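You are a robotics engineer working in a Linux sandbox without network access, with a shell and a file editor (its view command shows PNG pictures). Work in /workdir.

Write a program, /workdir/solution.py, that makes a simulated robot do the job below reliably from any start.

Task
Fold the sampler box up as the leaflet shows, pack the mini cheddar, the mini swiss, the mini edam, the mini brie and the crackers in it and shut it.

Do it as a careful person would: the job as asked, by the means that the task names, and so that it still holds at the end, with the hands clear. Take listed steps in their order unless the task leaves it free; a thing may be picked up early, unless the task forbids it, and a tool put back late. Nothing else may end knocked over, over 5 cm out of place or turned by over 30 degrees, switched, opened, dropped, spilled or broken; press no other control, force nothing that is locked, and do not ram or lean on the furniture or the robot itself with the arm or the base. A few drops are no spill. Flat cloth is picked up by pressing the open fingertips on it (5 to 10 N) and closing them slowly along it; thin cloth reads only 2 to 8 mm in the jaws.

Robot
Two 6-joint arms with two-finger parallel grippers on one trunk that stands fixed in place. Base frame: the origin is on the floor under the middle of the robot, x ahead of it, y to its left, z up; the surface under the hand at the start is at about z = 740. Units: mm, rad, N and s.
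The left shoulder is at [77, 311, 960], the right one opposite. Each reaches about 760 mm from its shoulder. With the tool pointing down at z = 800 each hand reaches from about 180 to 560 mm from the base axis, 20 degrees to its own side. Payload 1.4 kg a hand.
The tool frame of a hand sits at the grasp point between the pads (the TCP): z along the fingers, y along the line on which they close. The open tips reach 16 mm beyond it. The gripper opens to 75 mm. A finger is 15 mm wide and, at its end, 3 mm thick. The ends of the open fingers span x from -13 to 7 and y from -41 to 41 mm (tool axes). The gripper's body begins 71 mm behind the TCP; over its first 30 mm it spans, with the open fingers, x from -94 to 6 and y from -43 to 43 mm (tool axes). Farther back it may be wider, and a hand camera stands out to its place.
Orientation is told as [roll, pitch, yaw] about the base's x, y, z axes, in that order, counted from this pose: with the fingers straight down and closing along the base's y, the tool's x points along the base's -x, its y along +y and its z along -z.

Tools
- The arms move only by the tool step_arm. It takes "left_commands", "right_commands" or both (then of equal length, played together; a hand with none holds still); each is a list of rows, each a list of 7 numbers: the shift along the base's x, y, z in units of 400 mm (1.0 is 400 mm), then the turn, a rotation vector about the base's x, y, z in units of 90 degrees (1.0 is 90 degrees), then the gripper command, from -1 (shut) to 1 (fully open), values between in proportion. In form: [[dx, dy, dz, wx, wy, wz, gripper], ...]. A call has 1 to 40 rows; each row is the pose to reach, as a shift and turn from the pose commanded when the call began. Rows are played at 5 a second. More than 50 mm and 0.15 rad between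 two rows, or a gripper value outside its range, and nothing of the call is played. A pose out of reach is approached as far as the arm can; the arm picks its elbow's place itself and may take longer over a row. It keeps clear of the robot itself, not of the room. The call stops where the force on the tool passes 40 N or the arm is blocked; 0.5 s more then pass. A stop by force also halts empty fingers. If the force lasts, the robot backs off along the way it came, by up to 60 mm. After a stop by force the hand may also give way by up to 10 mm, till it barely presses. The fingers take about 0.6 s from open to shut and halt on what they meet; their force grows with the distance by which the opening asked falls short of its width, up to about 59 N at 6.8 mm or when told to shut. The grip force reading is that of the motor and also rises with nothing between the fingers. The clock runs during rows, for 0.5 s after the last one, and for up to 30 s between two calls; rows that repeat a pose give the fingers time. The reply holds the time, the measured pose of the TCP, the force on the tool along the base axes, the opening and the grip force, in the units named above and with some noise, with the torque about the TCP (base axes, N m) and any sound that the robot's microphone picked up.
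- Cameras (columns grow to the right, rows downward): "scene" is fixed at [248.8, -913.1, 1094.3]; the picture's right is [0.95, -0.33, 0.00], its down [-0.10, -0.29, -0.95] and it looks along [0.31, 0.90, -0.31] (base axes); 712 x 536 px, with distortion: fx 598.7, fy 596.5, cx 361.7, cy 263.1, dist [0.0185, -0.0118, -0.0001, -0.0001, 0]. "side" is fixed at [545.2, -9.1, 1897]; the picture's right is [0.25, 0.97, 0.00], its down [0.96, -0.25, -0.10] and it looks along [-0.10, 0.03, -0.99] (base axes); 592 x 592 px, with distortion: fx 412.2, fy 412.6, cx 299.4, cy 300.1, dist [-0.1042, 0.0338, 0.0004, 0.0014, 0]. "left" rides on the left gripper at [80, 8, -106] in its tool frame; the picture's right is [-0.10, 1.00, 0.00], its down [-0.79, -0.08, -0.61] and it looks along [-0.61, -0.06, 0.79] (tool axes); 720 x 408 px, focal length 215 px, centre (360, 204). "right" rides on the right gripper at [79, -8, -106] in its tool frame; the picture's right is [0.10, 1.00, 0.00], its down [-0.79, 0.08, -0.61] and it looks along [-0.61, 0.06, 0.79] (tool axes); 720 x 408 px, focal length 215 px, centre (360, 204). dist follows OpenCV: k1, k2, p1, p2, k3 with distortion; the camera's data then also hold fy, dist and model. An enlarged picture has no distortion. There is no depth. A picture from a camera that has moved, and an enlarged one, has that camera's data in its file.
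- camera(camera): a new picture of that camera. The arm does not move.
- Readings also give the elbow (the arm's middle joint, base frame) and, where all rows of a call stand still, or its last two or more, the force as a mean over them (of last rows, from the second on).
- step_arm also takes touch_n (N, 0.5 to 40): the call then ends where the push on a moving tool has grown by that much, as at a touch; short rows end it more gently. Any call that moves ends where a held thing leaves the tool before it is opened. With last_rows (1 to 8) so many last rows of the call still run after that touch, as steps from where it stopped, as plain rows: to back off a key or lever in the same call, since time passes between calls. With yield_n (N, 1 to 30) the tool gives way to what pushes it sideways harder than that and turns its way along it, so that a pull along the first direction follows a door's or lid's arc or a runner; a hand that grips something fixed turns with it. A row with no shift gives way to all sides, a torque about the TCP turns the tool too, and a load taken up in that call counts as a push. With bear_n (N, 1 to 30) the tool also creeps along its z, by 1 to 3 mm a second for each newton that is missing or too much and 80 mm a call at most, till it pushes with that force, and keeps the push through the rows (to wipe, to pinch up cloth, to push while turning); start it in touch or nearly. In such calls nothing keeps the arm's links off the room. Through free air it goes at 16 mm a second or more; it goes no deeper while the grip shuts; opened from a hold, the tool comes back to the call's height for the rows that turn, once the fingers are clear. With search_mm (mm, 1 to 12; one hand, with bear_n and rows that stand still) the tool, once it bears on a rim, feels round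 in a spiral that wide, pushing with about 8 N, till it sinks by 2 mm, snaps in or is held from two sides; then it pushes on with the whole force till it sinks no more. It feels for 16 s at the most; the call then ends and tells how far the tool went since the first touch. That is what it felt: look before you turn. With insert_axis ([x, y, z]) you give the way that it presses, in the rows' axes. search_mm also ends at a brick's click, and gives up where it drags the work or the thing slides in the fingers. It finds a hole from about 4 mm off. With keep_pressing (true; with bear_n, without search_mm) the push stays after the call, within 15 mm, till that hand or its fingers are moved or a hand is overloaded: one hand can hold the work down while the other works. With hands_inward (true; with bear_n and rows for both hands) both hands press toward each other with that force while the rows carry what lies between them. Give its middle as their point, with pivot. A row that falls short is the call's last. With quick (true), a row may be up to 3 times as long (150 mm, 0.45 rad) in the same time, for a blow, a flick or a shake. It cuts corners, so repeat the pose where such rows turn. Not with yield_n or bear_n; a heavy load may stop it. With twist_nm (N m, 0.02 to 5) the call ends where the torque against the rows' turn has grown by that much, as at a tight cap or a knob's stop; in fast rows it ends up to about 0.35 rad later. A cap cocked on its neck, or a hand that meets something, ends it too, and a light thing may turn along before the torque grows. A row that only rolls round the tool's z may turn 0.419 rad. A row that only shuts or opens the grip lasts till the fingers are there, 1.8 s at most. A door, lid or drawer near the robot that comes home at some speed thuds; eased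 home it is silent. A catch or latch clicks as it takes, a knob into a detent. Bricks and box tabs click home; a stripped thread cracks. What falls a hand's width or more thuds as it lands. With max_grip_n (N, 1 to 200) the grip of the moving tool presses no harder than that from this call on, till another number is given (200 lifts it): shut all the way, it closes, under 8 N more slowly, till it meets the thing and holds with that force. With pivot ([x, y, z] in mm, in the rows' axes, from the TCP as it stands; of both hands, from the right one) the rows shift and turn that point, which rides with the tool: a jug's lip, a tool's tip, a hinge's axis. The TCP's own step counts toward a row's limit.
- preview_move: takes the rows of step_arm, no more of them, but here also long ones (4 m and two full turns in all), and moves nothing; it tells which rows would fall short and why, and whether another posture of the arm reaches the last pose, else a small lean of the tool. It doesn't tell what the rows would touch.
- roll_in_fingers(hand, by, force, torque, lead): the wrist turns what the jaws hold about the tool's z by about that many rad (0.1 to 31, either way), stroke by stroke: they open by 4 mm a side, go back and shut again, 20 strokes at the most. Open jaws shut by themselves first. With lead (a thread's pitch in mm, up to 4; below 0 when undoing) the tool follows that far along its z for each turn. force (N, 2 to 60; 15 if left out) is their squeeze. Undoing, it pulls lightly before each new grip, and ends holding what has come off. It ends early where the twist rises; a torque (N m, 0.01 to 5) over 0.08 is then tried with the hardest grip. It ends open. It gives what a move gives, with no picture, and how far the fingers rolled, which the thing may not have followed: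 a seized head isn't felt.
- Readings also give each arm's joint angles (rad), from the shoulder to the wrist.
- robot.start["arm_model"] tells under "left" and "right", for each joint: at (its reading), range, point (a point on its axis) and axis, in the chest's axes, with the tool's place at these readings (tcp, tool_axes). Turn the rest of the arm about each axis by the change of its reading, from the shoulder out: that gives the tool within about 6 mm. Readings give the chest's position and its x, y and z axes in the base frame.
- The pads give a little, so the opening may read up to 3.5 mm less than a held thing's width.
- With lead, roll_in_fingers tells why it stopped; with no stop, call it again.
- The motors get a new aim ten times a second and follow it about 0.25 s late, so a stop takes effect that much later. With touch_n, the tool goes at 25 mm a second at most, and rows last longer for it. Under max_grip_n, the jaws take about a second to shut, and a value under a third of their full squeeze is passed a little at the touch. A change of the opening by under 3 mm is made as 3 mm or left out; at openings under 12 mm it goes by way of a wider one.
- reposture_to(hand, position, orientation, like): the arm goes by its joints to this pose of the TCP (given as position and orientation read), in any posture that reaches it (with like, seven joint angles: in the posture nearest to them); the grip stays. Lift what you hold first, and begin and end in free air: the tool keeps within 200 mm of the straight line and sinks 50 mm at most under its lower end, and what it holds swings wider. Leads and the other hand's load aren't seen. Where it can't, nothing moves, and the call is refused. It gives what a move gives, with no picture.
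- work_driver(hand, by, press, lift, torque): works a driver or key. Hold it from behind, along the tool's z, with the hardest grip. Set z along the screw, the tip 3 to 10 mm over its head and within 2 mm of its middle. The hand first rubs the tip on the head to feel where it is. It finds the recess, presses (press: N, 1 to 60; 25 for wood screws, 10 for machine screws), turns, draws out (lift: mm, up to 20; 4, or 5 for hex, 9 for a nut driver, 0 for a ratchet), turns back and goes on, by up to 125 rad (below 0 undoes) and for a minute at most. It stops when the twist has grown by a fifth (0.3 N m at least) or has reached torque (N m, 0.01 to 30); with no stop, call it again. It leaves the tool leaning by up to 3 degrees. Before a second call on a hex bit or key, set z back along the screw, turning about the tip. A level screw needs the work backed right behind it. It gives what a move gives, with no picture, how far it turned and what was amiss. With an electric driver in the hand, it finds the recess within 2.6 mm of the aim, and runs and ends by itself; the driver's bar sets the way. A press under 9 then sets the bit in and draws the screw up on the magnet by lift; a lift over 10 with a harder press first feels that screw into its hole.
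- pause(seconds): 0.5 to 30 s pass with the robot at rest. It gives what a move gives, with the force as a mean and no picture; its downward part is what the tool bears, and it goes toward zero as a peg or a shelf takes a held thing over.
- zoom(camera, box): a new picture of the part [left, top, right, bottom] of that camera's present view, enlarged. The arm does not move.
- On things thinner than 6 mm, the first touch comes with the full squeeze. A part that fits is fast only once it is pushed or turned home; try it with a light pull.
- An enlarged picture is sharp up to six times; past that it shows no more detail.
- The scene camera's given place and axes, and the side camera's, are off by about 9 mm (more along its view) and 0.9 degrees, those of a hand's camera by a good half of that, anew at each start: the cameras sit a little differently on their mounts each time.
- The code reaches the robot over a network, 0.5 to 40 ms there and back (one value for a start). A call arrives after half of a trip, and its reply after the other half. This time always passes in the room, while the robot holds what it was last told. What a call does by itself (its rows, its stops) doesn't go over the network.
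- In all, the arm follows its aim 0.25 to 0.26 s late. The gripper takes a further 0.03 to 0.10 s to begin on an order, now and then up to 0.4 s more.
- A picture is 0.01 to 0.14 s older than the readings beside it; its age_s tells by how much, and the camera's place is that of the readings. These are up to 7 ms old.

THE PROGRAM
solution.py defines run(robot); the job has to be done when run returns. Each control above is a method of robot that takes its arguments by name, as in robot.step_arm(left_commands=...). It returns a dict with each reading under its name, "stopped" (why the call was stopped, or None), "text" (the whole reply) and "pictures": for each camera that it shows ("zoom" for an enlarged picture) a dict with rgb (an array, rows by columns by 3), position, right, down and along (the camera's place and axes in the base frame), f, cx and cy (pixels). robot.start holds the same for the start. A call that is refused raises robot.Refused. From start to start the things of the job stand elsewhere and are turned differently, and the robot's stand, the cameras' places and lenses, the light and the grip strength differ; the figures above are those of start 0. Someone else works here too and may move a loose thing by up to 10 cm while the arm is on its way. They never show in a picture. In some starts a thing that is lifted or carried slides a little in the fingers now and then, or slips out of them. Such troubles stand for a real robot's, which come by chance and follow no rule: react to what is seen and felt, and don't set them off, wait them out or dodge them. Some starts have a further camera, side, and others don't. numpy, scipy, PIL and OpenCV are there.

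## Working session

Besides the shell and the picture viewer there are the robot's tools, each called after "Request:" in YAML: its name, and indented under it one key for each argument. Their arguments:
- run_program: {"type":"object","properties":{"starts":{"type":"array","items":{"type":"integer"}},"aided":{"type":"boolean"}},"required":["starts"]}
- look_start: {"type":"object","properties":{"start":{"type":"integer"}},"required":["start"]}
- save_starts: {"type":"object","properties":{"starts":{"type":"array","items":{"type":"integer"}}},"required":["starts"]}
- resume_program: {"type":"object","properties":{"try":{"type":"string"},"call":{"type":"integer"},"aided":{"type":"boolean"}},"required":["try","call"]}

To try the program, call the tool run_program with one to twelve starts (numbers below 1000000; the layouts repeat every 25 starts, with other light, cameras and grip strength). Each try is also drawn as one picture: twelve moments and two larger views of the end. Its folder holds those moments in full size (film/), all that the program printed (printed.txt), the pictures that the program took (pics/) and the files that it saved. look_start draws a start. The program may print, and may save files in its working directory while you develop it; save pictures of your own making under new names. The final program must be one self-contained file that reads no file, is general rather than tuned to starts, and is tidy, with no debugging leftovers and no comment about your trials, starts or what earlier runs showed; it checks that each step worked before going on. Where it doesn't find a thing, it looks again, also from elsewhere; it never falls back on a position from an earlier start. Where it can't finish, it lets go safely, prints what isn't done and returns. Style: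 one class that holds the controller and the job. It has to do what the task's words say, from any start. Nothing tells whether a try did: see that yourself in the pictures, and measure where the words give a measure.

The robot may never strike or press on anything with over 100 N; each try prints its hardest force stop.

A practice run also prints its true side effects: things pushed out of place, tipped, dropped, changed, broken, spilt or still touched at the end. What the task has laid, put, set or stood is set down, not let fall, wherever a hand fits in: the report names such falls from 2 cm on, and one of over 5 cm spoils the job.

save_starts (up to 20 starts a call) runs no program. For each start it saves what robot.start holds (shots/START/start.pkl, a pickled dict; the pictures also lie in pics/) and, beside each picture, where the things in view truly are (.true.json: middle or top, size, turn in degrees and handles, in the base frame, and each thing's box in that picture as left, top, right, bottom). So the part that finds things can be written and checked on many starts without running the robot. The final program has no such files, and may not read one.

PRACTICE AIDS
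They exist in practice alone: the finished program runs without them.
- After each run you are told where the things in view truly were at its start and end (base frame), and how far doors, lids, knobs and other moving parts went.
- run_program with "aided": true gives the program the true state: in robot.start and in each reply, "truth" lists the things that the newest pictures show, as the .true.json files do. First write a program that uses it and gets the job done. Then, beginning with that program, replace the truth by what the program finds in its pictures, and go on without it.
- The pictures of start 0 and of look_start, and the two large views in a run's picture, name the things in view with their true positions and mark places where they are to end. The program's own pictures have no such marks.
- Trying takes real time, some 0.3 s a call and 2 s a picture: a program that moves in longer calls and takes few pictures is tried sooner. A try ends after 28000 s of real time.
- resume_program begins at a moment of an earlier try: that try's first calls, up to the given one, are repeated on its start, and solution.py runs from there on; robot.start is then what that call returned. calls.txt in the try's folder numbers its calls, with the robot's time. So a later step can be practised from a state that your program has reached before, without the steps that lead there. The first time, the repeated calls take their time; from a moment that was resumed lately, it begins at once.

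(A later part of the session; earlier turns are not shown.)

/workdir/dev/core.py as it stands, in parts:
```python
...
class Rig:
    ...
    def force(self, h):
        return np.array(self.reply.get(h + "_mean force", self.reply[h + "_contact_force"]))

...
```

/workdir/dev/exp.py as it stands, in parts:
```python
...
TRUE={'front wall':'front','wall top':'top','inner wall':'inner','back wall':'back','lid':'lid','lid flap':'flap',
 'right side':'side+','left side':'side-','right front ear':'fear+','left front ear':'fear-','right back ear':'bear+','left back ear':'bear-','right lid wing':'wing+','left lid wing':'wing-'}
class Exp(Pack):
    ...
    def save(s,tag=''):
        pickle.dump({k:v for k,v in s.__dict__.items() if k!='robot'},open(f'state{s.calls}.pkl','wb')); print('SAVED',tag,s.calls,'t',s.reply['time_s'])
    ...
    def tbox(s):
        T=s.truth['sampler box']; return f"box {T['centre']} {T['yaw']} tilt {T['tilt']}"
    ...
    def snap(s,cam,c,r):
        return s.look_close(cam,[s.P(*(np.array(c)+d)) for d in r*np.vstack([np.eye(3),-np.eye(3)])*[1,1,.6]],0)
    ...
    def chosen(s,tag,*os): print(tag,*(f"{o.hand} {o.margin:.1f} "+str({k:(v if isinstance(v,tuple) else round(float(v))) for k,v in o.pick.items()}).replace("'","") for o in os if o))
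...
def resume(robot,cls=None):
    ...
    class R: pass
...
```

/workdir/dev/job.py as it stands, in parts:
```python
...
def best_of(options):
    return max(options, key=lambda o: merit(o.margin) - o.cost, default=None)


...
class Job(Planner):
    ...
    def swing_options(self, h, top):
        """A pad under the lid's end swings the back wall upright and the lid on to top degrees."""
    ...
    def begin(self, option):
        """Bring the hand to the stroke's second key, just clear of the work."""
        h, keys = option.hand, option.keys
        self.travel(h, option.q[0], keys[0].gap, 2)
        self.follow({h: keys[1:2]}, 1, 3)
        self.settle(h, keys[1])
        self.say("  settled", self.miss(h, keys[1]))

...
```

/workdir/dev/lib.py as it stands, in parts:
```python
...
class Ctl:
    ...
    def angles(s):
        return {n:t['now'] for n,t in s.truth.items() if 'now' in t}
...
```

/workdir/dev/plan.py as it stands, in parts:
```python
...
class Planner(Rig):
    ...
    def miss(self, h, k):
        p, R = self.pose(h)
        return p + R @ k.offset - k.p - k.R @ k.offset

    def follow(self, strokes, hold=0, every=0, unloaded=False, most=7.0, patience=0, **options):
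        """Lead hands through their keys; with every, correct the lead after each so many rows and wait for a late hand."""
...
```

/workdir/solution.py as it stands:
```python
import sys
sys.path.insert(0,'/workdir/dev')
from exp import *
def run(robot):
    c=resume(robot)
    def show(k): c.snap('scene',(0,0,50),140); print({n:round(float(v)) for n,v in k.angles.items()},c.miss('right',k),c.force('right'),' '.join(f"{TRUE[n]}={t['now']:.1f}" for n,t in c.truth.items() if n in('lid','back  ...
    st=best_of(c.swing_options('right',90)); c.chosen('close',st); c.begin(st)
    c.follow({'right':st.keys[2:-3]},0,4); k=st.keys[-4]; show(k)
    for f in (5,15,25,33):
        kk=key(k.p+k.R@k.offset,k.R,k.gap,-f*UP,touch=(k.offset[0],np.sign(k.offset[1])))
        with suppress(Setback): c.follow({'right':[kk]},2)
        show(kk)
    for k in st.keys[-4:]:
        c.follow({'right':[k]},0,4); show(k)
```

```bash
cd /workdir; cat dev/job.py
```

```text
from contextlib import suppress
from plan import *

# Panels that are first lifted off the table: length, and the stretch of the crease where the fingers fit.
FLAT_FOLDS = {"side": (53.3, (-80, 80)), "wing": (45.0, (220, 312)), "flap": (44.5, (-65, 65)), "inner": (51.3, (-22, 22))}
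CREASE_MOMENT = 265.0
PALM, PALM_PITCH = np.array([-94.0, 0.0, -78.0]), -22.0


def spread(values, weight=0.0, best=0.0):
    return {v: weight * abs(v - best) for v in values}


def best_of(options):
    return max(options, key=lambda o: merit(o.margin) - o.cost, default=None)


def rest_angle(folded):
    return max(0.0, 0.59 * (folded - 10))


class Job(Planner):
    watch = 0

    def crease(self, name, along, **angles):
        """A point on a crease, the way out along the flat panel and the way that the panel folds."""
        panel = PANELS[name]
        R, t = self.frames(**angles)[panel.parent]
        return t + R @ (panel.point + np.abs(panel.axis) * along), R @ np.cross(UP, panel.axis), R[:, 2]

    def pin_options(self, h, panel, spots, force, blocks):
        R, t = self.frames()[panel]

        def family(spot, heading, pitch):
            axes, point = hand_axes(turn(UP * rad(heading))[0], pitch=pitch), t + R @ [*spot, 2.5]
            touch = (low_corner(pitch), 0)
            return [key(point + 65 * UP, axes, 65, touch=touch), key(point + 6 * UP, axes, 65, step=18, touch=touch),
                    key(point - UP, axes, 65, step=4, touch=touch), key(point, axes, 65, -force * UP, touch=touch)]

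        spots = {spot: cost for spot, cost in spots.items() if (t + R @ [*spot, 0])[0] > self.table_edge + 45}
        return self.options(h, family, {"spot": spots, "heading": spread(range(0, 360, 24)),
                                        "pitch": spread((-15, 0, 15, 30), 0.008)}, ("base", "lid", "back", "front", "top"), 300, blocks)

    def pinch_options(self, h, name, top):
        """One fingertip holds the card down by a crease, the other nips the panel's edge and lifts it, twice."""
        length, (first, last) = FLAT_FOLDS[name.strip("+-")]
        inside, wide = 12.0, length + 22

        def family(along, flip, pitch):
            origin, out, up = hinges[along]
            touch, inner = (low_corner(pitch), -flip), origin - inside * out + 2.5 * up

            def reach(angle):
                c, s = np.cos(rad(angle)), np.sin(rad(angle))
                span = origin + (length * c + 0.5 * s) * out + (length * s - 0.5 * c) * up - inner
                return span, np.degrees(np.arctan2(span @ up, span @ out))

            def pose(angle, lift, force, outer_force, gap=None, since=0, **more):
                span, slope = reach(angle)
                R = hand_axes(out, reach(since)[1] - reach(0)[1] - slope, pitch, flip)
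                return key(inner + lift * up, R, gap or np.linalg.norm(span), -(force + outer_force) * up, touch=touch,
                           angles={name: angle}, couple=np.cross(span, -outer_force * up), **more)

            def nip(since, angles):
                return ([pose(0, 0, 22, 5, wide), pose(0, 0, 22, 5, opening=0)]
                        + [pose(a, 0, 28, -min((a - since) / 15, 1) * CREASE_MOMENT / length, since=since, opening=0) for a in angles]
                        + [pose(angles[-1] / 2, 0, 15, 0, since=since, opening=0), pose(angles[-1] / 2, 0, 4, 0, wide, since)])

            return ([pose(0, 65, 0, 0, wide), pose(0, 6, 0, 0, wide, step=10), pose(0, -2, 0, 0, wide, step=3)]
                    + nip(0, (1.5, 3, 5, 7, 9, 12, 15, 18, 22)) + nip(6, np.r_[8, 10, 13, 17, np.linspace(22, top, 5)])
                    + [pose(top / 2, 65, 0, 0, wide, 6, step=18)])

        hinges = {along: self.crease(name, along) for along in np.linspace(first, last, 5)}
        hinges = {along: (origin, out, up) for along, (origin, out, up) in hinges.items()
                  if (origin - inside * out)[0] > self.table_edge + 10
                  and not (origin + (length + 16) * out)[0] < self.table_edge < (origin + length * out)[0] + 4}
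        return self.options(h, family, {"along": spread(hinges, 0.001), "flip": spread((1, -1)),
                                        "pitch": spread((-15, 0, 15, 30), 0.03)}, (name, PANELS[name].parent, "front"))

    def edge_key(self, name, edge, angles, R, gap, touch, force, depth, clear=0.0, step=6.0, slope=0.0):
        """The finger, reaching depth past a panel's edge (a point of it), pushes on its outer face."""
        axes, origin = self.frames(**angles)[name]
        normal, radial = axes[:, 2], axes @ np.cross(UP, PANELS[name].axis)
        across, corner = np.cross(radial, normal), origin + axes @ [*edge, -CARD / 2]
        down = turn(across * rad(-slope)) @ unit(R[:, 2] - across * (R[:, 2] @ across))
        facing = np.cross(down, across)
        if down @ normal > 0:
            down, facing = -radial, normal
        slant = max(np.arccos(np.clip(facing @ normal, -1, 1)) - rad(25), 0)
        return key(corner + depth * down - clear * facing, R, gap, force * (normal - np.tan(slant) * radial), step, touch, angles)

    def fold_options(self, h, name, top):
        """A pad under a lifted edge pushes the panel over to top degrees and eases it back."""
        length, (first, last) = FLAT_FOLDS[name.strip("+-")]
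        panel, start = PANELS[name], self.angles[name]
        out, binding = self.crease(name, 0)[1], 0.45 * (panel.parent == "base")

        def family(along, flip, skew, lean, pitch):
            edge = (panel.point + np.abs(panel.axis) * along + length * np.cross(UP, panel.axis))[:2]
            depth = np.clip((length * np.sin(rad(start)) - 2) / np.cos(rad(lean)), 4, 10)

            def pose(angle, force, **more):
                R = hand_axes(out, np.interp(angle, [60, 130], [lean, np.clip(lean, 0, 12)]), pitch, flip, skew)
                gap = np.interp(angle, [45, 90], [75, 42])
                return self.edge_key(name, edge, {name: angle}, R, gap, (low_corner(pitch), flip), force,
                                     np.interp(angle + lean, [75, 100], [depth, 10]), **more)

            def need(angle):
                return min((angle - start) / 12, 1) * CREASE_MOMENT / (length - 10 * (angle > 60)) + binding * max(angle - 131, 0)

            near, away = pose(start, 0, clear=9, step=10), pose(rest_angle(top) - 3, 0, clear=10, step=10)
            near = raised(near, 9 * np.sin(rad(lean)), out * (2 + depth * np.sin(rad(max(lean, 0)))), 10)
            return ([raised(near, 65), near, pose(start, 0, step=4)]
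                    + [pose(angle, need(angle)) for angle in (start + 6, start + 14, 40, 55, 70, *np.linspace(90, top, 6))]
                    + [pose(0.85 * top, 3, step=10), pose(0.7 * top, 1.5, step=10), away, raised(away, 45)])

        return self.options(h, family, {"along": spread(np.linspace(first, last, 5), 0.001), "flip": spread((1, -1)),
                                        "skew": spread((-15, 0, 15), 0.06), "lean": spread((-5, 5, 15, 28), 0.03, 28),
                                        "pitch": spread((-15, 0, 15, 30), 0.012)}, (name,))

    def ear_options(self, h, name, top):
        """One finger sweeps an ear inward; the other, outside the wall, pinches it on to top degrees."""
        side, sx, sy = PANELS[name].parent, (1 if "+" in name else -1), (1 if "b" in name else -1)
        out = self.crease(side, 0)[1]

        def family(lean, pitch, flip, skew):
            R = hand_axes(out, lean, pitch, flip, skew)
            leading = R[:, 0] @ self.frames()["base"][0][:, 1] * sy < 0
            touch, wall = (5 if leading else min(-18 + 0.4 * pitch, -5), -flip), 90 - lean

            def pose(angle, wall, clear=3.0, force=0.0, **more):
                angles, gap = {name: angle, side: wall}, np.interp(angle, [0, 90], [20, 58])
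                axes, origin = self.frames(**angles)[name]
                point = origin + axes @ [sx * np.interp(angle, [10, 80], [120, 129]), sy * np.interp(angle, [25, 95], [148, 132]), -CARD / 2 - clear]
                return key(point, R, gap, force * axes[:, 2], touch=touch, angles=angles, **more)

            def pinch(angle, gap, **more):
                axes, origin = self.frames(**{side: wall})[side]
                point = origin + axes @ [sx * 129.0, sy * (98.2 - 34 * abs(np.cos(rad(angle)))), -CARD / 2]
                return key(point, R, gap, touch=(touch[0], flip), angles={name: angle, side: wall}, **more)

            rest, first = self.angles[side], self.angles[name]
            near = pose(first, rest, clear=24, step=9)
            closed = 2 * CARD + 34 * np.sin(rad(top))
            away = raised(pinch(120, 75, step=10), 0, 20 * out)
            return ([raised(near, 50), near, pose(first, rest, clear=9)]
                    + [pose(angle, min(rest + 3, 88), clear=np.interp(angle, [0, 90, 120], [9, 4, 0]), force=1.2, step=7)
                       for angle in (first / 2 + 5, 15, 30, 45, 60, 80, 100, 120)]
                    + [pinch(125, 36), pinch(top, closed, opening=0 if top > 160 else None),
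                       pinch(120, 40), away, raised(away, 50)])

        return self.options(h, family, {"lean": spread((-10, 0, 10, 20), 0.02, 15), "pitch": spread((-15, 0, 15, 30), 0.015),
                                        "flip": spread((1, -1)), "skew": spread((-15, 0, 15), 0.04)}, (name, side))

    def roll_options(self, h):
        """The rear finger raises the front wall and rolls the inner wall over; the palm then presses its tabs home."""
        out = self.crease("front", 0)[1]
        start = {name: self.angles[name] for name in ("front", "top", "inner")}
        frame = box_frame(self.place)[0]

        def family(flip, lean, pitch, along):
            along = along * np.sign(hand_axes(out, flip=flip)[:, 0] @ frame[:, 0])

            def raising(front, bend, force, gap=3, clear=0, **more):
                angles = {"front": front, "top": start["top"] + bend, "inner": start["inner"] + bend}
                return self.edge_key("inner", (along, -214.0), angles, hand_axes(out, lean, pitch, flip), gap,
                                     (low_corner(pitch), -flip), force, np.interp(front, [5, 40], [depth, 21]), clear + 3, slope=-17, **more)

            def rolling(over, force=8.0, **more):
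                c, s, reach = np.cos(rad(over)), np.sin(rad(over)), np.interp(over, [30, 90, 130, 165], [30, 32, 34, 36])
                rear = np.array([-99.5 + reach * s - 3 * c, 60.5 + reach * c + 3 * s]) + [np.interp(over, [90, 180], [-1.5, 3]), 0]
                span = rear - [-103.1 - np.interp(over, [30, 60, 95], [45, 12, 0]), min(40, rear[1])]
                tilt, heel = min(np.degrees(np.arctan2(span[1], span[0])), lean), np.interp(over, [60, 140], [pitch, PALM_PITCH])
                push = frame @ [0, np.interp(over, [30, 70, 110, 150], [0.6, 0, 0, 0.3]), -np.interp(over, [30, 70, 110, 170], [0.6, 1, 1, 0.6])]
                return key(self.spot("base", along, rear[0], rear[1] - CARD / 2), hand_axes(out, tilt, heel, flip),
                           min(span[0] / np.cos(rad(tilt)), 72), force * push, touch=(0, -flip),
                           angles={"front": 90, "top": 15, "inner": over - 15}, **more)

            def astride(gap, height=19.0, force=0.0, **more):
                R = hand_axes(out, 0, PALM_PITCH, flip)
                return key(self.spot("base", along, -98.3, height), R, gap, -force * UP, couple=np.cross(R @ PALM, -force * UP),
                           angles={"front": 90, "top": 90, "inner": 90}, **more)

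            edge = self.spot("inner", 0, -212.6, -CARD / 2)
            depth = np.clip(edge[2] - TABLE - 5, 3, 10)
            near = raising(start["front"], 0, 0, clear=9, step=10)
            return ([raised(near, 65), near, raising(start["front"], 0, 0, step=4)]
                    + [raising(front, min(front / 2, 7), min(front / 10, 1) * 3, step=8) for front in (5, 12, 25)]
                    + [raising(front, 7, 3, gap, step=10) for front, gap in ((40, 20), (60, 40), (78, 55))]
                    + [rolling(over) for over in (30, 45, 60, 75, 90, 105, 120, 135, 150, 162)]
                    + [astride(9, force=3, opening=0), astride(9, force=35, opening=0), astride(9, opening=0),
                       astride(36, 24), astride(36, 90, step=15)])

        return self.options(h, family, {"flip": spread((1, -1)), "lean": spread((28, 35), 0.03, 35), "along": spread((40, 55), 0.01, 40),
                                        "pitch": spread((-20, -8, 8), 0.02, -8)}, pressed=("front", "top", "inner", "fear+", "fear-"))

    def roll(self):
        spots = {(x, y): 0.004 * y for x in (-55, -25, 0, 25, 55) for y in (20, 40, 60)}

        def cost(stroke, pin):
            tip = box_frame(self.place)[0][:, 0] @ (stroke.keys[2].p - self.spot("base", 0, 0))
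            return 0.5 * ((tip - pin.pick["spot"][0]) / 60) ** 2

        stroke, pin = self.pinned("roll", self.roll_options, "base", spots, cost)
        h, keys = stroke.hand, stroke.keys
        self.run_keys(h, keys[2:6], 0)
        self.run_keys(h, keys[6:9], self.watch and 3, every=2)
        self.run_keys(h, keys[9:-5], self.watch, every=2, patience=1, max_grip_n=30)
        self.trim[h] = np.zeros(6)
        self.run_keys(h, keys[-5:-4], self.watch and 1, hold=3)
        self.keep=(stroke,pin); self.save()
        self.press_tabs(stroke,pin)

    def press_tabs(self,stroke,pin):
        h, keys = stroke.hand, stroke.keys
        self.run_keys(h, keys[-5:-4], self.watch and 1, hold=2, max_grip_n=12)
        for k in (pushing(keys[-4], 1.0), keys[-3]):
            with suppress(Setback):
                self.follow({h: [k]}, 2)
            self.say(self.force(h))
        self.probe(h, keys[-3])
        self.run_keys(h, keys[-2:], 0)
        self.release(stroke, pin)

    def prop_options(self, h):
        """A light grip on a wing bends the back wall up, with the lid; the wing turns between the pads."""
        across = box_frame(self.place)[0][:, 0]

        def family(sx, flip, pitch, along):
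            wing = "wing+" if sx > 0 else "wing-"

            def pose(back, gap=3, **more):
                angles = {"back": back, "lid": min(back / 2, 8)}
                R = turn(across * rad(pitch * back / 60)) @ hand_axes(across * sx, 90 - self.angles[wing], 0, flip)
                return key(self.spot(wing, sx * 117.0, along, **angles) + R[:, 2] * 4, R, gap, angles=angles, step=14, **more)

            near, rest = pose(0, 36), pose(12, 36)
            return ([raised(near, 80), raised(near, 35), near] + [pose(back, opening=0) for back in (0, 10, 25, 42, 60, 35, 12)]
                    + [rest, raised(rest, 50)])

        return self.options(h, family, {"sx": spread((1, -1)), "flip": spread((1, -1)), "pitch": spread((0, 15, 30), 0.005),
                                        "along": spread((240, 270, 300), 0.002, 300)}, pressed=("wing+", "wing-"))

    def swing_options(self, h, top):
        """A pad under the lid's end swings the back wall upright and the lid on to top degrees."""
        out, back, lid = self.crease("back", 0)[1], self.angles["back"], self.angles["lid"]

        def family(along, flip, skew, lean, pitch):
            def pose(back, lid, **more):
                R = hand_axes(out, np.interp(back + lid, [120, 175], [lean, 25]), pitch, flip, skew)
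                return self.edge_key("lid", (along, 349.0), {"back": back, "lid": lid}, R, 75, (low_corner(pitch), flip), 0, np.interp(back, [15, 40], [15, 25]), step=14, **more)

            near, away = pose(back, lid, clear=15), pose(34, rest_angle(top) - 3, clear=25)
            keys = ([raised(near, 50, 40 * out), near, pose(back, lid)]
                    + [pose(back + u * (91 - back), lid + u * 12) for u in np.linspace(0, 1, 6)[1:]]
                    + [pose(91, angle) for angle in np.linspace(lid + 12, top, 7)[1:]])
            if top < 80:
                return keys + [pose(70, (top + rest_angle(top)) / 2), away, raised(away, 30, 20 * out)]
            return keys + [raised(keys[-1], 10), raised(keys[-1], 30), raised(keys[-1], 60)]

        return self.options(h, family, {"along": spread((-45, 0, 45), 0.003), "flip": spread((1, -1)), "skew": spread((-20, 0, 20), 0.02),
                                        "lean": spread((35, 45, 55), 0.01, 45), "pitch": spread((-20, 0, 20, 40), 0.01)}, ("lid", "flap"))

    def prop_lid(self):
        stroke, pin = self.pinned("prop", self.prop_options, "base", {(x, y): 0.002 * -y for x in (-50, 0, 50) for y in (-55, -30, 0)})
        h, keys = stroke.hand, stroke.keys
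        self.follow({h: keys[2:3]}, 1, 4)
        self.follow({h: keys[3:4]}, 4, max_grip_n=6)
        self.run_keys(h, keys[4:-2], self.watch, every=4)
        self.run_keys(h, keys[-2:-1], self.watch, 2)
        self.follow({h: keys[-1:]})
        self.angles.update(back=15, lid=-3)
        self.release(stroke, pin)

    def swing_lid(self, top):
        stroke, pin = self.pinned("swing", lambda h: self.swing_options(h, top), "base", {(x, y): 0.002 * -y for x in (-50, 0, 50) for y in (-70, -50)})
        self.run_keys(stroke.hand, stroke.keys[2:], self.watch, every=4)
        self.angles.update(back=rest_angle(90), lid=rest_angle(top))
        self.release(stroke, pin)

    def begin(self, option):
        """Bring the hand to the stroke's second key, just clear of the work."""
        h, keys = option.hand, option.keys
        self.travel(h, option.q[0], keys[0].gap, 2)
        self.follow({h: keys[1:2]}, 1, 3)
        self.settle(h, keys[1])
        self.say("  settled", self.miss(h, keys[1]))

    def withdraw(self, h, shift=(0, 0, 65), gap=None):
        p, R = self.pose(h)
        gap = self.opening[h] if gap is None else gap
        tip = p + R[:, 2] * TIP
        self.follow({h: [key(tip, R, gap), key(tip + shift, R, gap, step=20)]})

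    def stand_by(self, *hands):
        for h in hands or HANDS:
            self.travel(h, self.park(h))

    def release(self, stroke, pin):
        self.stand_by(stroke.hand)
        self.withdraw(pin.hand)
        self.stand_by(pin.hand)

    def lift(self, name, top=48):
        stroke = best_of([o for h in HANDS for o in self.pinch_options(h, name, top)])
        self.chosen("lift " + name, stroke)
        h = stroke.hand
        self.begin(stroke)
        self.follow({h: stroke.keys[2:3]})
        for attempt in range(4):
            keys = stroke.keys[16:29] if attempt else stroke.keys[3:16]
            self.follow({h: keys[:1]}, 1)
            self.follow({h: keys[1:2]}, 4, max_grip_n=15)
            self.say("  nipped", self.gap(h), keys[1].gap)
            self.follow({h: keys[2:-2]})
            held = self.gap(h) > FLAT_FOLDS[name.strip("+-")][0] - 10
            if self.watch: self.probe(h, keys[-3])
            self.follow({h: keys[-2:]}, 1)
            if attempt and held:
                break
        self.follow({h: stroke.keys[-1:]})
        self.angles[name] = rest_angle(top)
        self.stand_by(h)

    def pinned(self, tag, strokes, panel, spots, cost=None, force=24.0):
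        """The best stroke, of either hand, with the other hand holding the panel down."""
        pairs = []
        for h in HANDS:
            options = strokes(h)
            pairs.append(self.best_pair(options, options and self.pin_options(OTHER[h], panel, spots, force, self.swept(options[0].keys)), cost))
        score, stroke, pin = max(pairs, key=lambda pair: pair[0])
        self.chosen(f"{tag} {score:.1f}", stroke, pin)
        self.travel(pin.hand, pin.q[0], pin.keys[0].gap)
        self.follow({pin.hand: pin.keys[1:]})
        self.begin(stroke)
        return stroke, pin

    def fold(self, name, top):
        panel = PANELS[name]
        across, middle = np.cross(UP, panel.axis)[:2], np.array([0, 251.0 * (panel.parent == "lid")])
        spots = {tuple(int(v) for v in middle + a * across + b * np.abs(panel.axis[:2])): 0.002 * (10 - a)
                 for a in (-55, -20, 10) for b in (-70, -35, 0, 35, 70)}

        def cost(stroke, pin):
            return 0.5 * ((stroke.pick["along"] - np.abs(panel.axis[:2]) @ pin.pick["spot"]) / 90) ** 2

        stroke, pin = self.pinned("fold " + name, lambda h: self.fold_options(h, name, top), panel.parent, spots, cost)
        self.run_keys(stroke.hand, stroke.keys[2:7], 0)
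        self.run_keys(stroke.hand, stroke.keys[7:-7], 2*self.watch, every=2, patience=2)
        self.run_keys(stroke.hand, stroke.keys[-7:-4], self.watch and 1, every=2, most=10, patience=2)
        self.settle(stroke.hand, stroke.keys[-5], 2.5, 2, False, 10)
        self.probe(stroke.hand, stroke.keys[-5])
        self.run_keys(stroke.hand, stroke.keys[-4:], 0, every=2)
        self.angles[name] = rest_angle(top)
        self.release(stroke, pin)

    def fold_ear(self, name, top):
        way = 1 if "b" in name else -1
        spots = {(x, way * y): 0.4 * ((y - 120) / 90) ** 2 for x in (-50, 0, 50) for y in (-20, 20, 60, 115)}
        stroke, pin = self.pinned("ear " + name, lambda h: self.ear_options(h, name, top), "base", spots)
        self.run_keys(stroke.hand, stroke.keys[2:-4], self.watch, every=2, patience=1, most=4)
        self.run_keys(stroke.hand, stroke.keys[-4:-3], self.watch, hold=3, max_grip_n=7)
        self.run_keys(stroke.hand, stroke.keys[-3:], self.watch)
        self.angles[name] = rest_angle(top)
        self.release(stroke, pin)

    def shift_box(self, goal):
        """Slide the folded box to a place by its front wall."""
        change = goal - self.place
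        change[2] = (change[2] + np.pi) % (2 * np.pi) - np.pi
        frames = [box_frame(self.place + u * change) for u in np.linspace(0, 1, 4)]

        def family(along, flip, pitch):
            def astride(i, gap, **more):
                frame, origin = frames[i]
                return key(origin + frame @ [along, -98.3, 34], hand_axes(-frame[:, 1], 0, pitch, flip), gap, **more)

            return ([raised(astride(0, 40), 60), raised(astride(0, 40), 30), astride(0, 40, step=12)]
                    + [astride(i, 9, opening=0, step=10) for i in range(4)] + [astride(3, 40), raised(astride(3, 40), 60)])

        choices = {"along": spread((-40, 0, 40), 0.005), "flip": spread((1, -1)), "pitch": spread((-15, 0, 15, 30), 0.01)}
        stroke = best_of([o for h in HANDS for o in self.options(h, family, choices, pressed=tuple(PANELS))])
        self.chosen("shift", stroke)
        h, keys = stroke.hand, stroke.keys
        self.begin(stroke)
        self.follow({h: keys[2:3]}, 1, 4)
        self.follow({h: keys[3:4]}, 4, max_grip_n=15)
        self.follow({h: keys[4:-2]}, 0, 3)
        self.settle(h, keys[-3], 1.5, 2)
        self.follow({h: keys[-2:-1]}, 2)
        self.follow({h: keys[-1:]})
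        self.place = goal
        self.stand_by(h)

    def drag(self, goal, force=7.0):
        """Slide the blank to a place, with a hand pressing on either end."""
        change = goal - self.place
        change[2] = (change[2] + np.pi) % (2 * np.pi) - np.pi
        places = self.place + np.linspace(0, 1, 5)[:, None] * change
        front = "left" if np.cos(self.place[2]) < 0 else "right"
        strokes = {}
        for h, ys in ((front, (-128, -70) if self.angles['front'] < 20 else (-30, 10)), (OTHER[front], (310, 250, 190))):
            def family(x, y, heading, pitch):
                keys, touch = [], (low_corner(pitch), 0)
                for place in places:
                    frame, origin = box_frame(place)
                    R, point = hand_axes(frame @ turn(UP * rad(heading))[0], pitch=pitch), origin + frame @ [x, y, 4]
                    way = np.r_[change[:2], 0] + change[2] * np.cross(UP, point - origin)
                    keys.append(key(point, R, 40, force * (0.6 * unit(way) - UP), 9, touch))
                first, last = (key(k.p + k.R @ k.offset, k.R, 40, touch=touch) for k in (keys[0], keys[-1]))
                return [raised(first, 65), raised(first, 6), raised(first, -1), *keys, last, raised(last, 65)]

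            supported = [x for x in (-50, 0, 50) if all((origin + frame @ [x, y, 0])[0] > self.table_edge + 35
                                                        for frame, origin in map(box_frame, places) for y in ys)]
            strokes[h] = best_of(self.options(h, family, {"x": spread(supported, 0.002), "y": spread(ys, 0.003, ys[0]),
                                                          "heading": spread(range(0, 360, 30)),
                                                          "pitch": spread((-15, 0, 15, 30), 0.008)}, tuple(PANELS)))
        self.chosen("drag", *strokes.values())
        for h, stroke in strokes.items():
            self.travel(h, stroke.q[0], 40)
        self.follow({h: stroke.keys[1:-2] for h, stroke in strokes.items()}, 1)
        self.say("  miss", [self.miss(h, stroke.keys[-3]) for h, stroke in strokes.items()])
        for h in HANDS:
            self.withdraw(h)
        self.place = goal
        self.stand_by()


def raised(k, height, shift=0.0, step=18.0):
    return SimpleNamespace(**{**vars(k), "p": k.p + height * UP + shift, "step": step})


def pushing(k, share):
    return SimpleNamespace(**{**vars(k), "push": share * k.push})
```

```bash
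cd /workdir; cat dev/pack.py; ls runs | tail -8; ls runs/070_start22 | head -30; ls runs/070_start22/pics | tail -30
```

```text
from job import *

ITEM_HEIGHT = 22.0


def cuboid(length, width):
    return SimpleNamespace(outline=np.array(symmetric([(length / 2, -width / 2), (length / 2, width / 2)])), grip=0.0,
                           width=width, turns=(0, 180))


def wedge(width):
    half = [(-37, -6.5), (29, -width / 2), (37, -13.5)]
    return SimpleNamespace(outline=np.array(half + mirrored(half, 1, -1)), grip=8.0, width=0.85 * width, turns=(0,))


ITEMS = {"edam": wedge(46), "swiss": wedge(46), "brie": wedge(48), "crackers": cuboid(75, 42), "cheddar": cuboid(66, 40)}


def item_blocks(name, pose, margin=1.0):
    (frame, origin), outline = box_frame(pose), ITEMS[name].outline
    cuts = np.linspace(outline[:, 0].min(), outline[:, 0].max(), 2 if len(outline) == 4 else 6)
    edge = outline[outline[:, 1] > 0]
    edge = edge[edge[:, 0].argsort()]
    return [(frame, origin + frame[:, 0] * (a + b) / 2 + UP * ITEM_HEIGHT / 2,
             np.r_[(b - a) / 2, np.interp([a, (a + b) / 2, b], *edge.T).max(), ITEM_HEIGHT / 2] + margin) for a, b in zip(cuts, cuts[1:])]


class Pack(Job):
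    items = {}

    def grasp_options(self, h, name, pose, floor=0.0, spare=24.0, blocks=()):
        """Strokes that come down on an item at a pose, with the jaws wider than it by spare."""
        frame, origin = box_frame(pose)
        item = ITEMS[name]

        def family(flip, pitch):
            R = hand_axes(frame[:, 1], 0, pitch, flip)
            point = origin + frame[:, 0] * item.grip + UP * (floor + 5) + R[:, 0] * (low_corner(pitch) + 2)
            down = key(point + unit(R[:, 2] * [1, 1, 0]) * 7 * abs(np.tan(rad(pitch))), R, item.width + spare, step=10, touch=(low_corner(pitch), 0))
            return [raised(down, 85), raised(down, 28, step=14), down]

        return self.options(h, family, {"flip": spread((1, -1)), "pitch": spread((-30, -15, 0, 15, 28, 38, 47), 0.015)}, ("base",), blocks=blocks)

    def slots(self, name, layout):
        near = -np.sign(np.cos(self.place[2]))
        spots = {"cheddar": [(-11 * near, 0, 0)], "crackers": [(41 * near, y, 0) for y in (48, -48)]}.get(
            name, [(41 * sx, y, 90 - 90 * sx) for sx in (1, -1) for y in (48, -48)])
        frame, origin = box_frame(self.place)
        return [np.r_[(origin + frame @ (turn(UP * rad(layout)) @ [x, y, 0] + [0, 1.5, 0]))[:2], self.place[2] + rad(layout + yaw + extra)]
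                for x, y, yaw in spots for extra in ITEMS[name].turns]

    def best_move(self, name, goals, floor=0.0, spare=24.0):
        """The best grasp and set-down, by either hand, that bring an item to one of the goals."""
        best = (-np.inf, None, None, None)
        for h in HANDS:
            picks = {tuple(o.pick.values()): o for o in self.grasp_options(h, name, self.items[name])}
            for goal in goals if picks else ():
                for put in self.grasp_options(h, name, goal, floor, spare):
                    pick = picks.get(tuple(put.pick.values()))
                    if pick:
                        best = max(best, (merit(min(pick.margin, put.margin)) - put.cost, pick, put, goal), key=lambda b: b[0])
        return best

    def fetch(self, name):
        """Slide an item that lies too far out toward the arm, with the fingertips on its top."""
        frame, origin = box_frame(self.items[name])
        top = origin + frame[:, 0] * ITEMS[name].grip + UP * ITEM_HEIGHT
        strokes = []
        for h in HANDS:
            inward = (self.arms[h].points[0] - top) * [1, 1, 0]
            way, inward = np.clip(np.linalg.norm(inward) - 500, 60, 200), unit(inward)

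            def family(tilt, spin, bearing):
                pull = turn(UP * rad(bearing)) @ inward
                R = hand_axes(inward, tilt) @ turn(UP * rad(spin))
                near = key(top + 10 * UP, R, 0, step=12)
                keys = [key(top + pull * way * u, R, 0, 2 * u ** 0.1 * pull - 4 * UP, 9) for u in np.linspace(0, 1, 4)]
                last = key(top + pull * way, R, 0)
                return [raised(near, 45, 15 * inward), near, key(top, R, 0, step=4), *keys, last, raised(last, 50)]

            strokes += self.options(h, family, {"tilt": spread((25, 35, 45, 55, 62, 69), 0.02), "spin": spread(range(0, 360, 45)),
                                                "bearing": spread((-30, -15, 0, 15, 30), 0.01)},
                                    blocks=())
        stroke = best_of(strokes)
        self.chosen("fetch", stroke)
        self.begin(stroke)
        self.run_keys(stroke.hand, stroke.keys[2:], self.watch)
        self.stand_by(stroke.hand)

    def carry(self, name, pick, put):
        h = pick.hand
        self.begin(pick)
        self.follow({h: pick.keys[2:]}, 1, 4)
        self.probe(h, pick.keys[2])
        self.follow({h: [closed(pick.keys[2])]}, 5, max_grip_n=5)
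        for _ in range(3):
            if self.reply[h + "_finger_force"] < 3:
                self.call("pause", seconds=0.5)
        width = self.gap(h)
        self.say("  held", width, self.reply[h + "_finger_force"])
        self.carrying = True
        self.follow({h: [closed(pick.keys[0])]})
        self.travel(h, put.q[0], 0, 2)
        self.follow({h: [closed(put.keys[1])]}, 1, 3)
        self.settle(h, closed(put.keys[1]))
        self.follow({h: [closed(put.keys[2])]}, 1, 4)
        self.probe(h, put.keys[2])
        self.carrying = False
        self.follow({h: [closed(put.keys[2], self.gap(h) + 8)]}, 3)
        self.follow({h: [closed(k, self.opening[h]) for k in put.keys[1::-1]]})
        self.stand_by(h)


def closed(k, opening=0.0):
    return SimpleNamespace(**{**vars(k), "opening": opening})
064_start22
065_start22
066_start22
067_start22
068_start22
069_start22
070_start22
071_start22
calls.txt
film
film.png
log.pkl
pics
printed.txt
solution.py
state1832.pkl
state1895.pkl
1945_zoom.json
1945_zoom.png
1948_zoom.json
1948_zoom.png
1951_zoom.json
1951_zoom.png
1954_zoom.json
1954_zoom.png
1957_zoom.json
1957_zoom.png
1960_zoom.json
1960_zoom.png
1963_zoom.json
1963_zoom.png
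1966_zoom.json
1966_zoom.png
1969_zoom.json
1969_zoom.png
1972_zoom.json
1972_zoom.png
1975_zoom.json
1975_zoom.png
1978_zoom.json
1978_zoom.png
1981_zoom.json
1981_zoom.png
1984_side.json
1984_side.png
1985_zoom.json
1985_zoom.png
```

```bash
cd /workdir; cat runs/070_start22/printed.txt | tail -30; cat runs/070_start22/solution.py; ls dev/*.png; ls start0 start0/pics
```

```text
cheddar 4.2 left 5.2 {flip: -1, pitch: 0} left 1.3 {flip: -1, pitch: 0}
  settled [-0.1  0.2  0.2]
   {} miss [-2.7 -0.8  2.6] F [-0.  -0.9  1. ] gap 64  
  held 39.7 16.5
   {} miss [-1.8  0.3  2.6] F [-0.2 -0.5  0.9] gap 40  
flap=101 bear+=86 wing+=96 lid=-1 wing-=96 back=32 bear-=88 box [399.0, 2.0, 741.0] -179.0 tilt 0 {'cheddar': [-14.0, 1.0, 1], 'swiss': [-39.0, -47.0, 180], 'edam': [-43.0, 49.0, 179], 'brie': [41.0, -49.0, 0], 'crackers': [40.0, 52.0, 0]}
SAVED  1832 t 1404.4
close right 1.8 {along: 0, flip: -1, skew: 0, lean: 45, pitch: 20}
  settled [ 0.4 -0.7 -0.2]
{'back': 32, 'lid': -1} [-1.9  1.8 -3.7] [ 1.6 -0.7 -0.7] flap=101 wing+=96 lid=-1 wing-=96 back=32 box [399.0, 2.0, 741.0] -179.0 tilt 0
{'back': 43, 'lid': 1} [-3.2  1.9 -2.3] [-0.7 -0.5 -1.1] flap=101 wing+=96 wing-=96 back=44 box [399.0, 2.0, 741.0] -179.0 tilt 0
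{'back': 55, 'lid': 4} [ 1.2 -0.4 -0.8] [ 0.   0.  -0.7] flap=101 wing+=96 lid=2 wing-=96 back=56 box [399.0, 2.0, 741.0] -179.0 tilt 0
{'back': 67, 'lid': 6} [-4.  -1.1 -0.9] [ 0.2 -0.3 -1.3] flap=101 wing+=96 lid=3 wing-=96 back=69 box [399.0, 2.0, 741.0] -179.0 tilt 0
{'back': 79, 'lid': 8} [-4.9 -0.1 -0.3] [-3.  -0.2 -1. ] flap=101 wing+=96 lid=5 wing-=96 back=81 box [399.0, 2.0, 741.0] -179.0 tilt 0
{'back': 91, 'lid': 11} [-0.2 -1.   1.4] [-2.6 -0.9 -1. ] flap=101 wing+=96 lid=11 wing-=96 back=90 box [399.0, 2.0, 741.0] -179.0 tilt 0
{'back': 91, 'lid': 24} [ 0.7 -1.1 -0.9] [-1.4 -2.7 -0.3] flap=101 wing+=96 lid=25 wing-=96 back=90 box [399.0, 2.0, 741.0] -179.0 tilt 0
{'back': 91, 'lid': 37} [ 1.  -0.2 -0.7] [-1.8 -3.  -0.5] flap=101 wing+=96 lid=38 wing-=96 back=90 box [399.0, 2.0, 741.0] -179.0 tilt 0
{'back': 91, 'lid': 50} [1.6 2.6 3.2] [-2.1 -2.1 -0.2] flap=101 wing+=96 lid=51 wing-=96 back=90 box [399.0, 2.0, 741.0] -179.0 tilt 0
{'back': 91, 'lid': 64} [-0.2  2.5  2.6] [-2.2 -3.1  0.2] flap=101 wing+=96 lid=64 wing-=96 back=90 box [399.0, 2.0, 741.0] -179.0 tilt 0
{'back': 91, 'lid': 77} [-0.3  3.2  0.5] [-2.6 -2.   0.4] flap=101 wing+=96 lid=78 wing-=96 back=90 box [399.0, 2.0, 741.0] -179.0 tilt 0
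{'back': 91, 'lid': 90} [0.2 2.5 4.2] [-2.5 -2.3  0.9] flap=100 wing+=96 lid=90 wing-=96 back=90 box [399.0, 2.0, 741.0] -179.0 tilt 0
{'back': 91, 'lid': 90} [ 0.5  2.7 -2.7] [ 0.4  0.9 -1.5] flap=100 wing+=96 lid=89 wing-=96 back=90 box [399.0, 2.0, 741.0] -179.0 tilt 0
{'back': 91, 'lid': 90} [ 0.5  0.5 -1.8] [-0.1 -0.5  0.1] flap=100 wing+=96 lid=83 wing-=96 back=90 box [399.0, 2.0, 741.0] -179.0 tilt 0
{'back': 91, 'lid': 90} [ 0.7 -0.8  0.5] [-0.1  0.3 -0.3] flap=100 wing+=96 lid=76 wing-=96 back=90 box [399.0, 2.0, 741.0] -179.0 tilt 0
flap=100 bear+=86 wing+=96 lid=39 wing-=96 back=41 bear-=90 box [399.0, 2.0, 741.0] -180.0 tilt 0 {'cheddar': [-14.0, 2.0, 1], 'swiss': [-39.0, -47.0, 181], 'edam': [-44.0, 49.0, 180], 'brie': [41.0, -47.0, 0], 'crackers': [39.0, 53.0, 1]}
SAVED  1895 t 1436.6
import sys
sys.path.insert(0,'/workdir/dev')
from exp import *
def run(robot):
    c=resume(robot)
    def done(): c.look('side'); c.sync(); print(' '.join(x for x in c.tang().split() if x[:2] in('wi','fl','li','ba','be')),c.tbox(),{n:c.inb(np.r_[p[:2],0])[:2].round().tolist()+[round(np.degrees(p[2]-c.place[2]))%360] for n,p in c.items.items()}); c.save()
    c.watch=1; n='cheddar'
    c.blocks=[b for m,p in c.items.items() if m!=n for b in item_blocks(m,p,-3)]
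    sc,pick,put,goal=c.best_move(n,c.slots(n,0),3,8)
    c.chosen(f'{n} {sc:.1f}',pick,put)
    c.carry(n,pick,put); done()
    st=best_of(c.swing_options('right',90)); c.chosen('close',st); c.begin(st)
    for k in st.keys[2:]:
        c.follow({'right':[k]},0,4); c.snap('scene',(0,50,80),220); print({n:round(float(v)) for n,v in k.angles.items()},c.miss('right',k),c.force('right'),' '.join(x for x in c.tang().split() if x[:2] in('wi','fl','li','ba')),c.tbox())
    c.stand_by('right'); done()
dev/m.png
dev/m2.png
dev/rect.png
start0:
pics

start0/pics:
000_left.json
000_left.png
000_right.json
000_right.png
000_scene.json
000_scene.png
000_side.json
000_side.png
```

View /workdir/runs/070_start22/film.png

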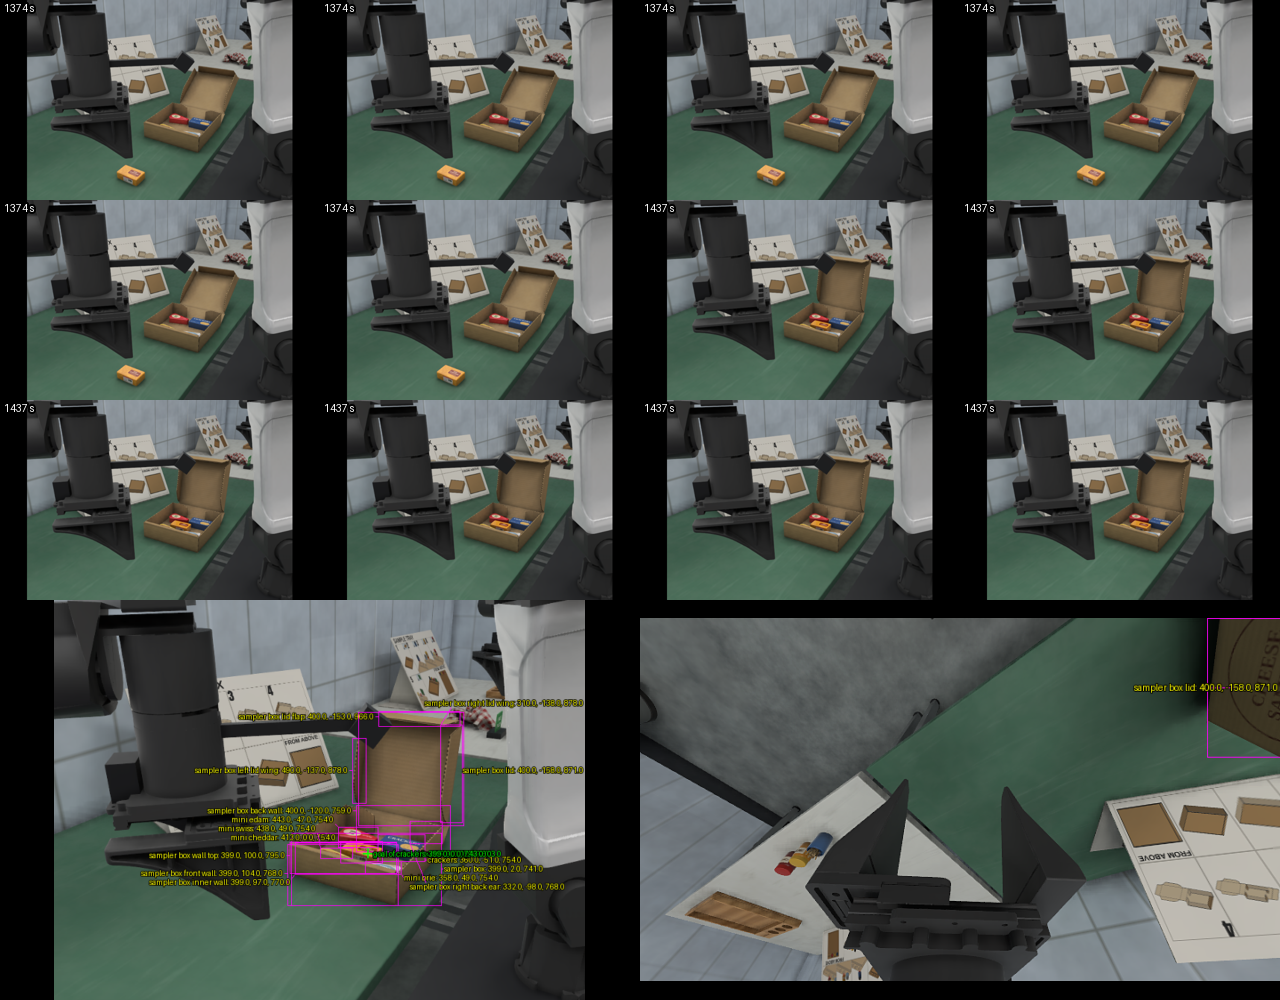

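```bash
cd /workdir; cat > solution.py <<'EOF'
import sys
sys.path.insert(0,'/workdir/dev')
from exp import *
def run(robot):
    c=resume(robot); c.watch=0
    def show(k): c.snap('scene',(0,0,50),140); print({n:round(float(v)) for n,v in k.angles.items()},c.miss('right',k),c.force('right'),' '.join(f"{TRUE[n]}={t['now']:.1f}" for n,t in c.truth.items() if n in('lid','back wall','lid flap','right lid wing')),c.tbox())
    st=best_of(c.swing_options('right',90)); c.chosen('close',st); c.begin(st)
    for k in st.keys[2:-3]:
        c.follow({'right':[k]},0,4)
    k=st.keys[-4]; show(k); c.keep=st; c.save()
    for f in (5,15,25,33):
        kk=key(k.p+k.R@k.offset,k.R,k.gap,-f*UP,touch=(k.offset[0],np.sign(k.offset[1])))
        with suppress(Setback): c.follow({'right':[kk]},2)
        show(kk)
    for k in st.keys[-4:]:
        c.follow({'right':[k]},0,4); show(k)
EOF
```

```text
(no output)
```

Request:
resume_program:
  try: "070_start22"
  call: 1832
  aided: true

```text
start 22: the program ran to its end; ended at 1440 s after 67 calls; force stops 0; side effects: sampler lid is still touched; picture: runs/072_start22/film.png
truly, at the start (base frame, mm): sampler box middle [417.0, -21.0, 741.0], turned 174.0 degrees; mini cheddar middle [511.0, 260.0, 751.0], turned 85.0 degrees; sampler box inside top [417.0, -23.0, 743.0], turned 174.0 degrees; mini swiss middle [404.0, -555.0, 751.0], turned -16.0 degrees; mini edam middle [383.0, 271.0, 751.0], turned -17.0 degrees; mini brie middle [673.0, 206.0, 751.0], turned -32.0 degrees; crackers middle [508.0, -542.0, 751.0], turned 56.0 degrees; sampler box right front ear middle [307.0, 118.0, 741.0], turned to -0.0 degrees (shut 90.0, open 0.0); sampler box right side middle [294.0, -9.0, 741.0], turned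 to 0.0 degrees (shut 90.0, open 0.0); sampler box front wall middle [430.0, 107.0, 741.0], turned to -0.0 degrees (shut 90.0, open 0.0); sampler box wall top middle [432.0, 136.0, 741.0], turned to -0.0 degrees (shut 90.0, open 0.0); sampler box inner wall middle [435.0, 166.0, 741.0], turned to 0.0 degrees (shut 90.0, open 0.0); sampler box lid flap middle [380.0, -389.0, 741.0], turned to 0.0 degrees (shut 90.0, open 0.0); sampler box right back ear middle [282.0, -136.0, 741.0], turned to 0.0 degrees (shut 90.0, open 0.0); sampler box left front ear middle [552.0, 94.0, 741.0], turned to -0.0 degrees (shut 90.0, open 0.0); sampler box left side middle [539.0, -33.0, 741.0], turned to 0.0 degrees (shut 90.0, open 0.0)
truly, at the end (base frame, mm): sampler box middle [399.0, 3.0, 741.0], turned -180.0 degrees; mini cheddar middle [413.0, 2.0, 754.0], turned -178.0 degrees; sampler box inside top [399.0, 2.0, 743.0], turned -180.0 degrees; mini swiss middle [437.0, 51.0, 754.0], turned 1.0 degrees; mini edam middle [443.0, -45.0, 754.0], turned 0.0 degrees; mini brie middle [357.0, 51.0, 754.0], turned -180.0 degrees; crackers middle [359.0, -50.0, 754.0], turned -179.0 degrees; sampler box lid flap middle [398.0, 84.0, 832.0], turned to 100.5 degrees (shut 90.0, open 0.0); sampler box wall top middle [398.0, 102.0, 795.0], turned to 76.9 degrees (shut 90.0, open 0.0); sampler box inner wall middle [398.0, 98.0, 770.0], turned to 102.1 degrees (shut 90.0, open 0.0); sampler box front wall middle [398.0, 105.0, 768.0], turned to 89.6 degrees (shut 90.0, open 0.0); sampler box lid middle [399.0, -10.0, 824.0], turned to 75.9 degrees (shut 90.0, open 0.0); sampler box right front ear middle [331.0, 101.0, 768.0], turned to 89.6 degrees (shut 90.0, open 0.0); sampler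 box left front ear middle [465.0, 102.0, 768.0], turned to 89.6 degrees (shut 90.0, open 0.0); sampler box right lid wing middle [309.0, -1.0, 806.0], turned to 95.8 degrees (shut 90.0, open 0.0); sampler box left lid wing middle [489.0, 0.0, 806.0], turned to 95.8 degrees (shut 90.0, open 0.0)
truly, parts that move: sampler box right front ear turns from 90 (shut) to 0 (open) degrees: -0 at the start, -71.1 to 172 on the way, 89.6 at the end; sampler box right side turns from 90 (shut) to 0 (open) degrees: 0 at the start, 0 to 158.4 on the way, 88.7 at the end; sampler box front wall turns from 90 (shut) to 0 (open) degrees: -0 at the start, -0.7 to 91.3 on the way, 89.6 at the end; sampler box wall top turns from 90 (shut) to 0 (open) degrees: -0 at the start, -0 to 81.3 on the way, 76.9 at the end; sampler box inner wall turns from 90 (shut) to 0 (open) degrees: 0 at the start, 0 to 123.4 on the way, 102.1 at the end; sampler box lid flap turns from 90 (shut) to 0 (open) degrees: 0 at the start, 0 to 172 on the way, 100.5 at the end; sampler box right back ear turns from 90 (shut) to 0 (open) degrees: 0 at the start, -71 to 172 on the way, 90 at the end; sampler box left front ear turns from 90 (shut) to 0 (open) degrees: -0 at the start, -74.1 to 164.4 on the way, 89.6 at the end
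close right 1.8 {along: 0, flip: -1, skew: 0, lean: 45, pitch: 20}
  settled [-0.6 -1.1 -1.5]
{'back': 91, 'lid': 90} [1.4 2.4 2.3] [-1.9 -2.6  1.5] flap=100.5 wing+=95.8 lid=90.9 back=90.5 box [399.0, 3.0, 741.0] -180.0 tilt 0
SAVED  1873 t 1429.8
{} [-0.7  1.1 -0.2] [1.7 1.4 2.5] flap=100.7 wing+=95.8 lid=91.8 back=90.5 box [399.0, 3.0, 741.0] -180.0 tilt 0
{} [0.5 1.6 0.2] [1.6 2.1 9.6] flap=100.6 wing+=95.8 lid=91.9 back=90.5 box [399.0, 3.0, 741.0] -180.0 tilt 0
{} [-0.4  2.  -1.4] [ 1.8  1.8 20.1] flap=100.9 wing+=95.8 lid=91.9 back=90.5 box [399.0, 3.0, 741.0] -180.0 tilt 0
{} [-0.7  3.  -5.3] [ 1.9  2.3 25.7] flap=101.5 wing+=95.8 lid=91.8 back=90.5 box [399.0, 3.0, 741.0] -180.0 tilt 0
{'back': 91, 'lid': 90} [-1.5  1.3 -1.1] [0.  1.9 0.2] flap=102.0 wing+=95.8 lid=91.8 back=90.5 box [399.0, 3.0, 741.0] -180.0 tilt 0
{'back': 91, 'lid': 90} [-0.5 -0.3 -4.9] [-0.2  0.7 -1.6] flap=100.6 wing+=95.8 lid=90.5 back=90.5 box [399.0, 3.0, 741.0] -180.0 tilt 0
{'back': 91, 'lid': 90} [-0.8  2.   0.5] [-0.9  0.6 -1.7] flap=100.5 wing+=95.8 lid=84.7 back=90.5 box [399.0, 3.0, 741.0] -180.0 tilt 0
{'back': 91, 'lid': 90} [0.1 1.4 2. ] [-0.1 -0.6 -0.7] flap=100.5 wing+=95.8 lid=75.9 back=90.5 box [399.0, 3.0, 741.0] -180.0 tilt 0
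```

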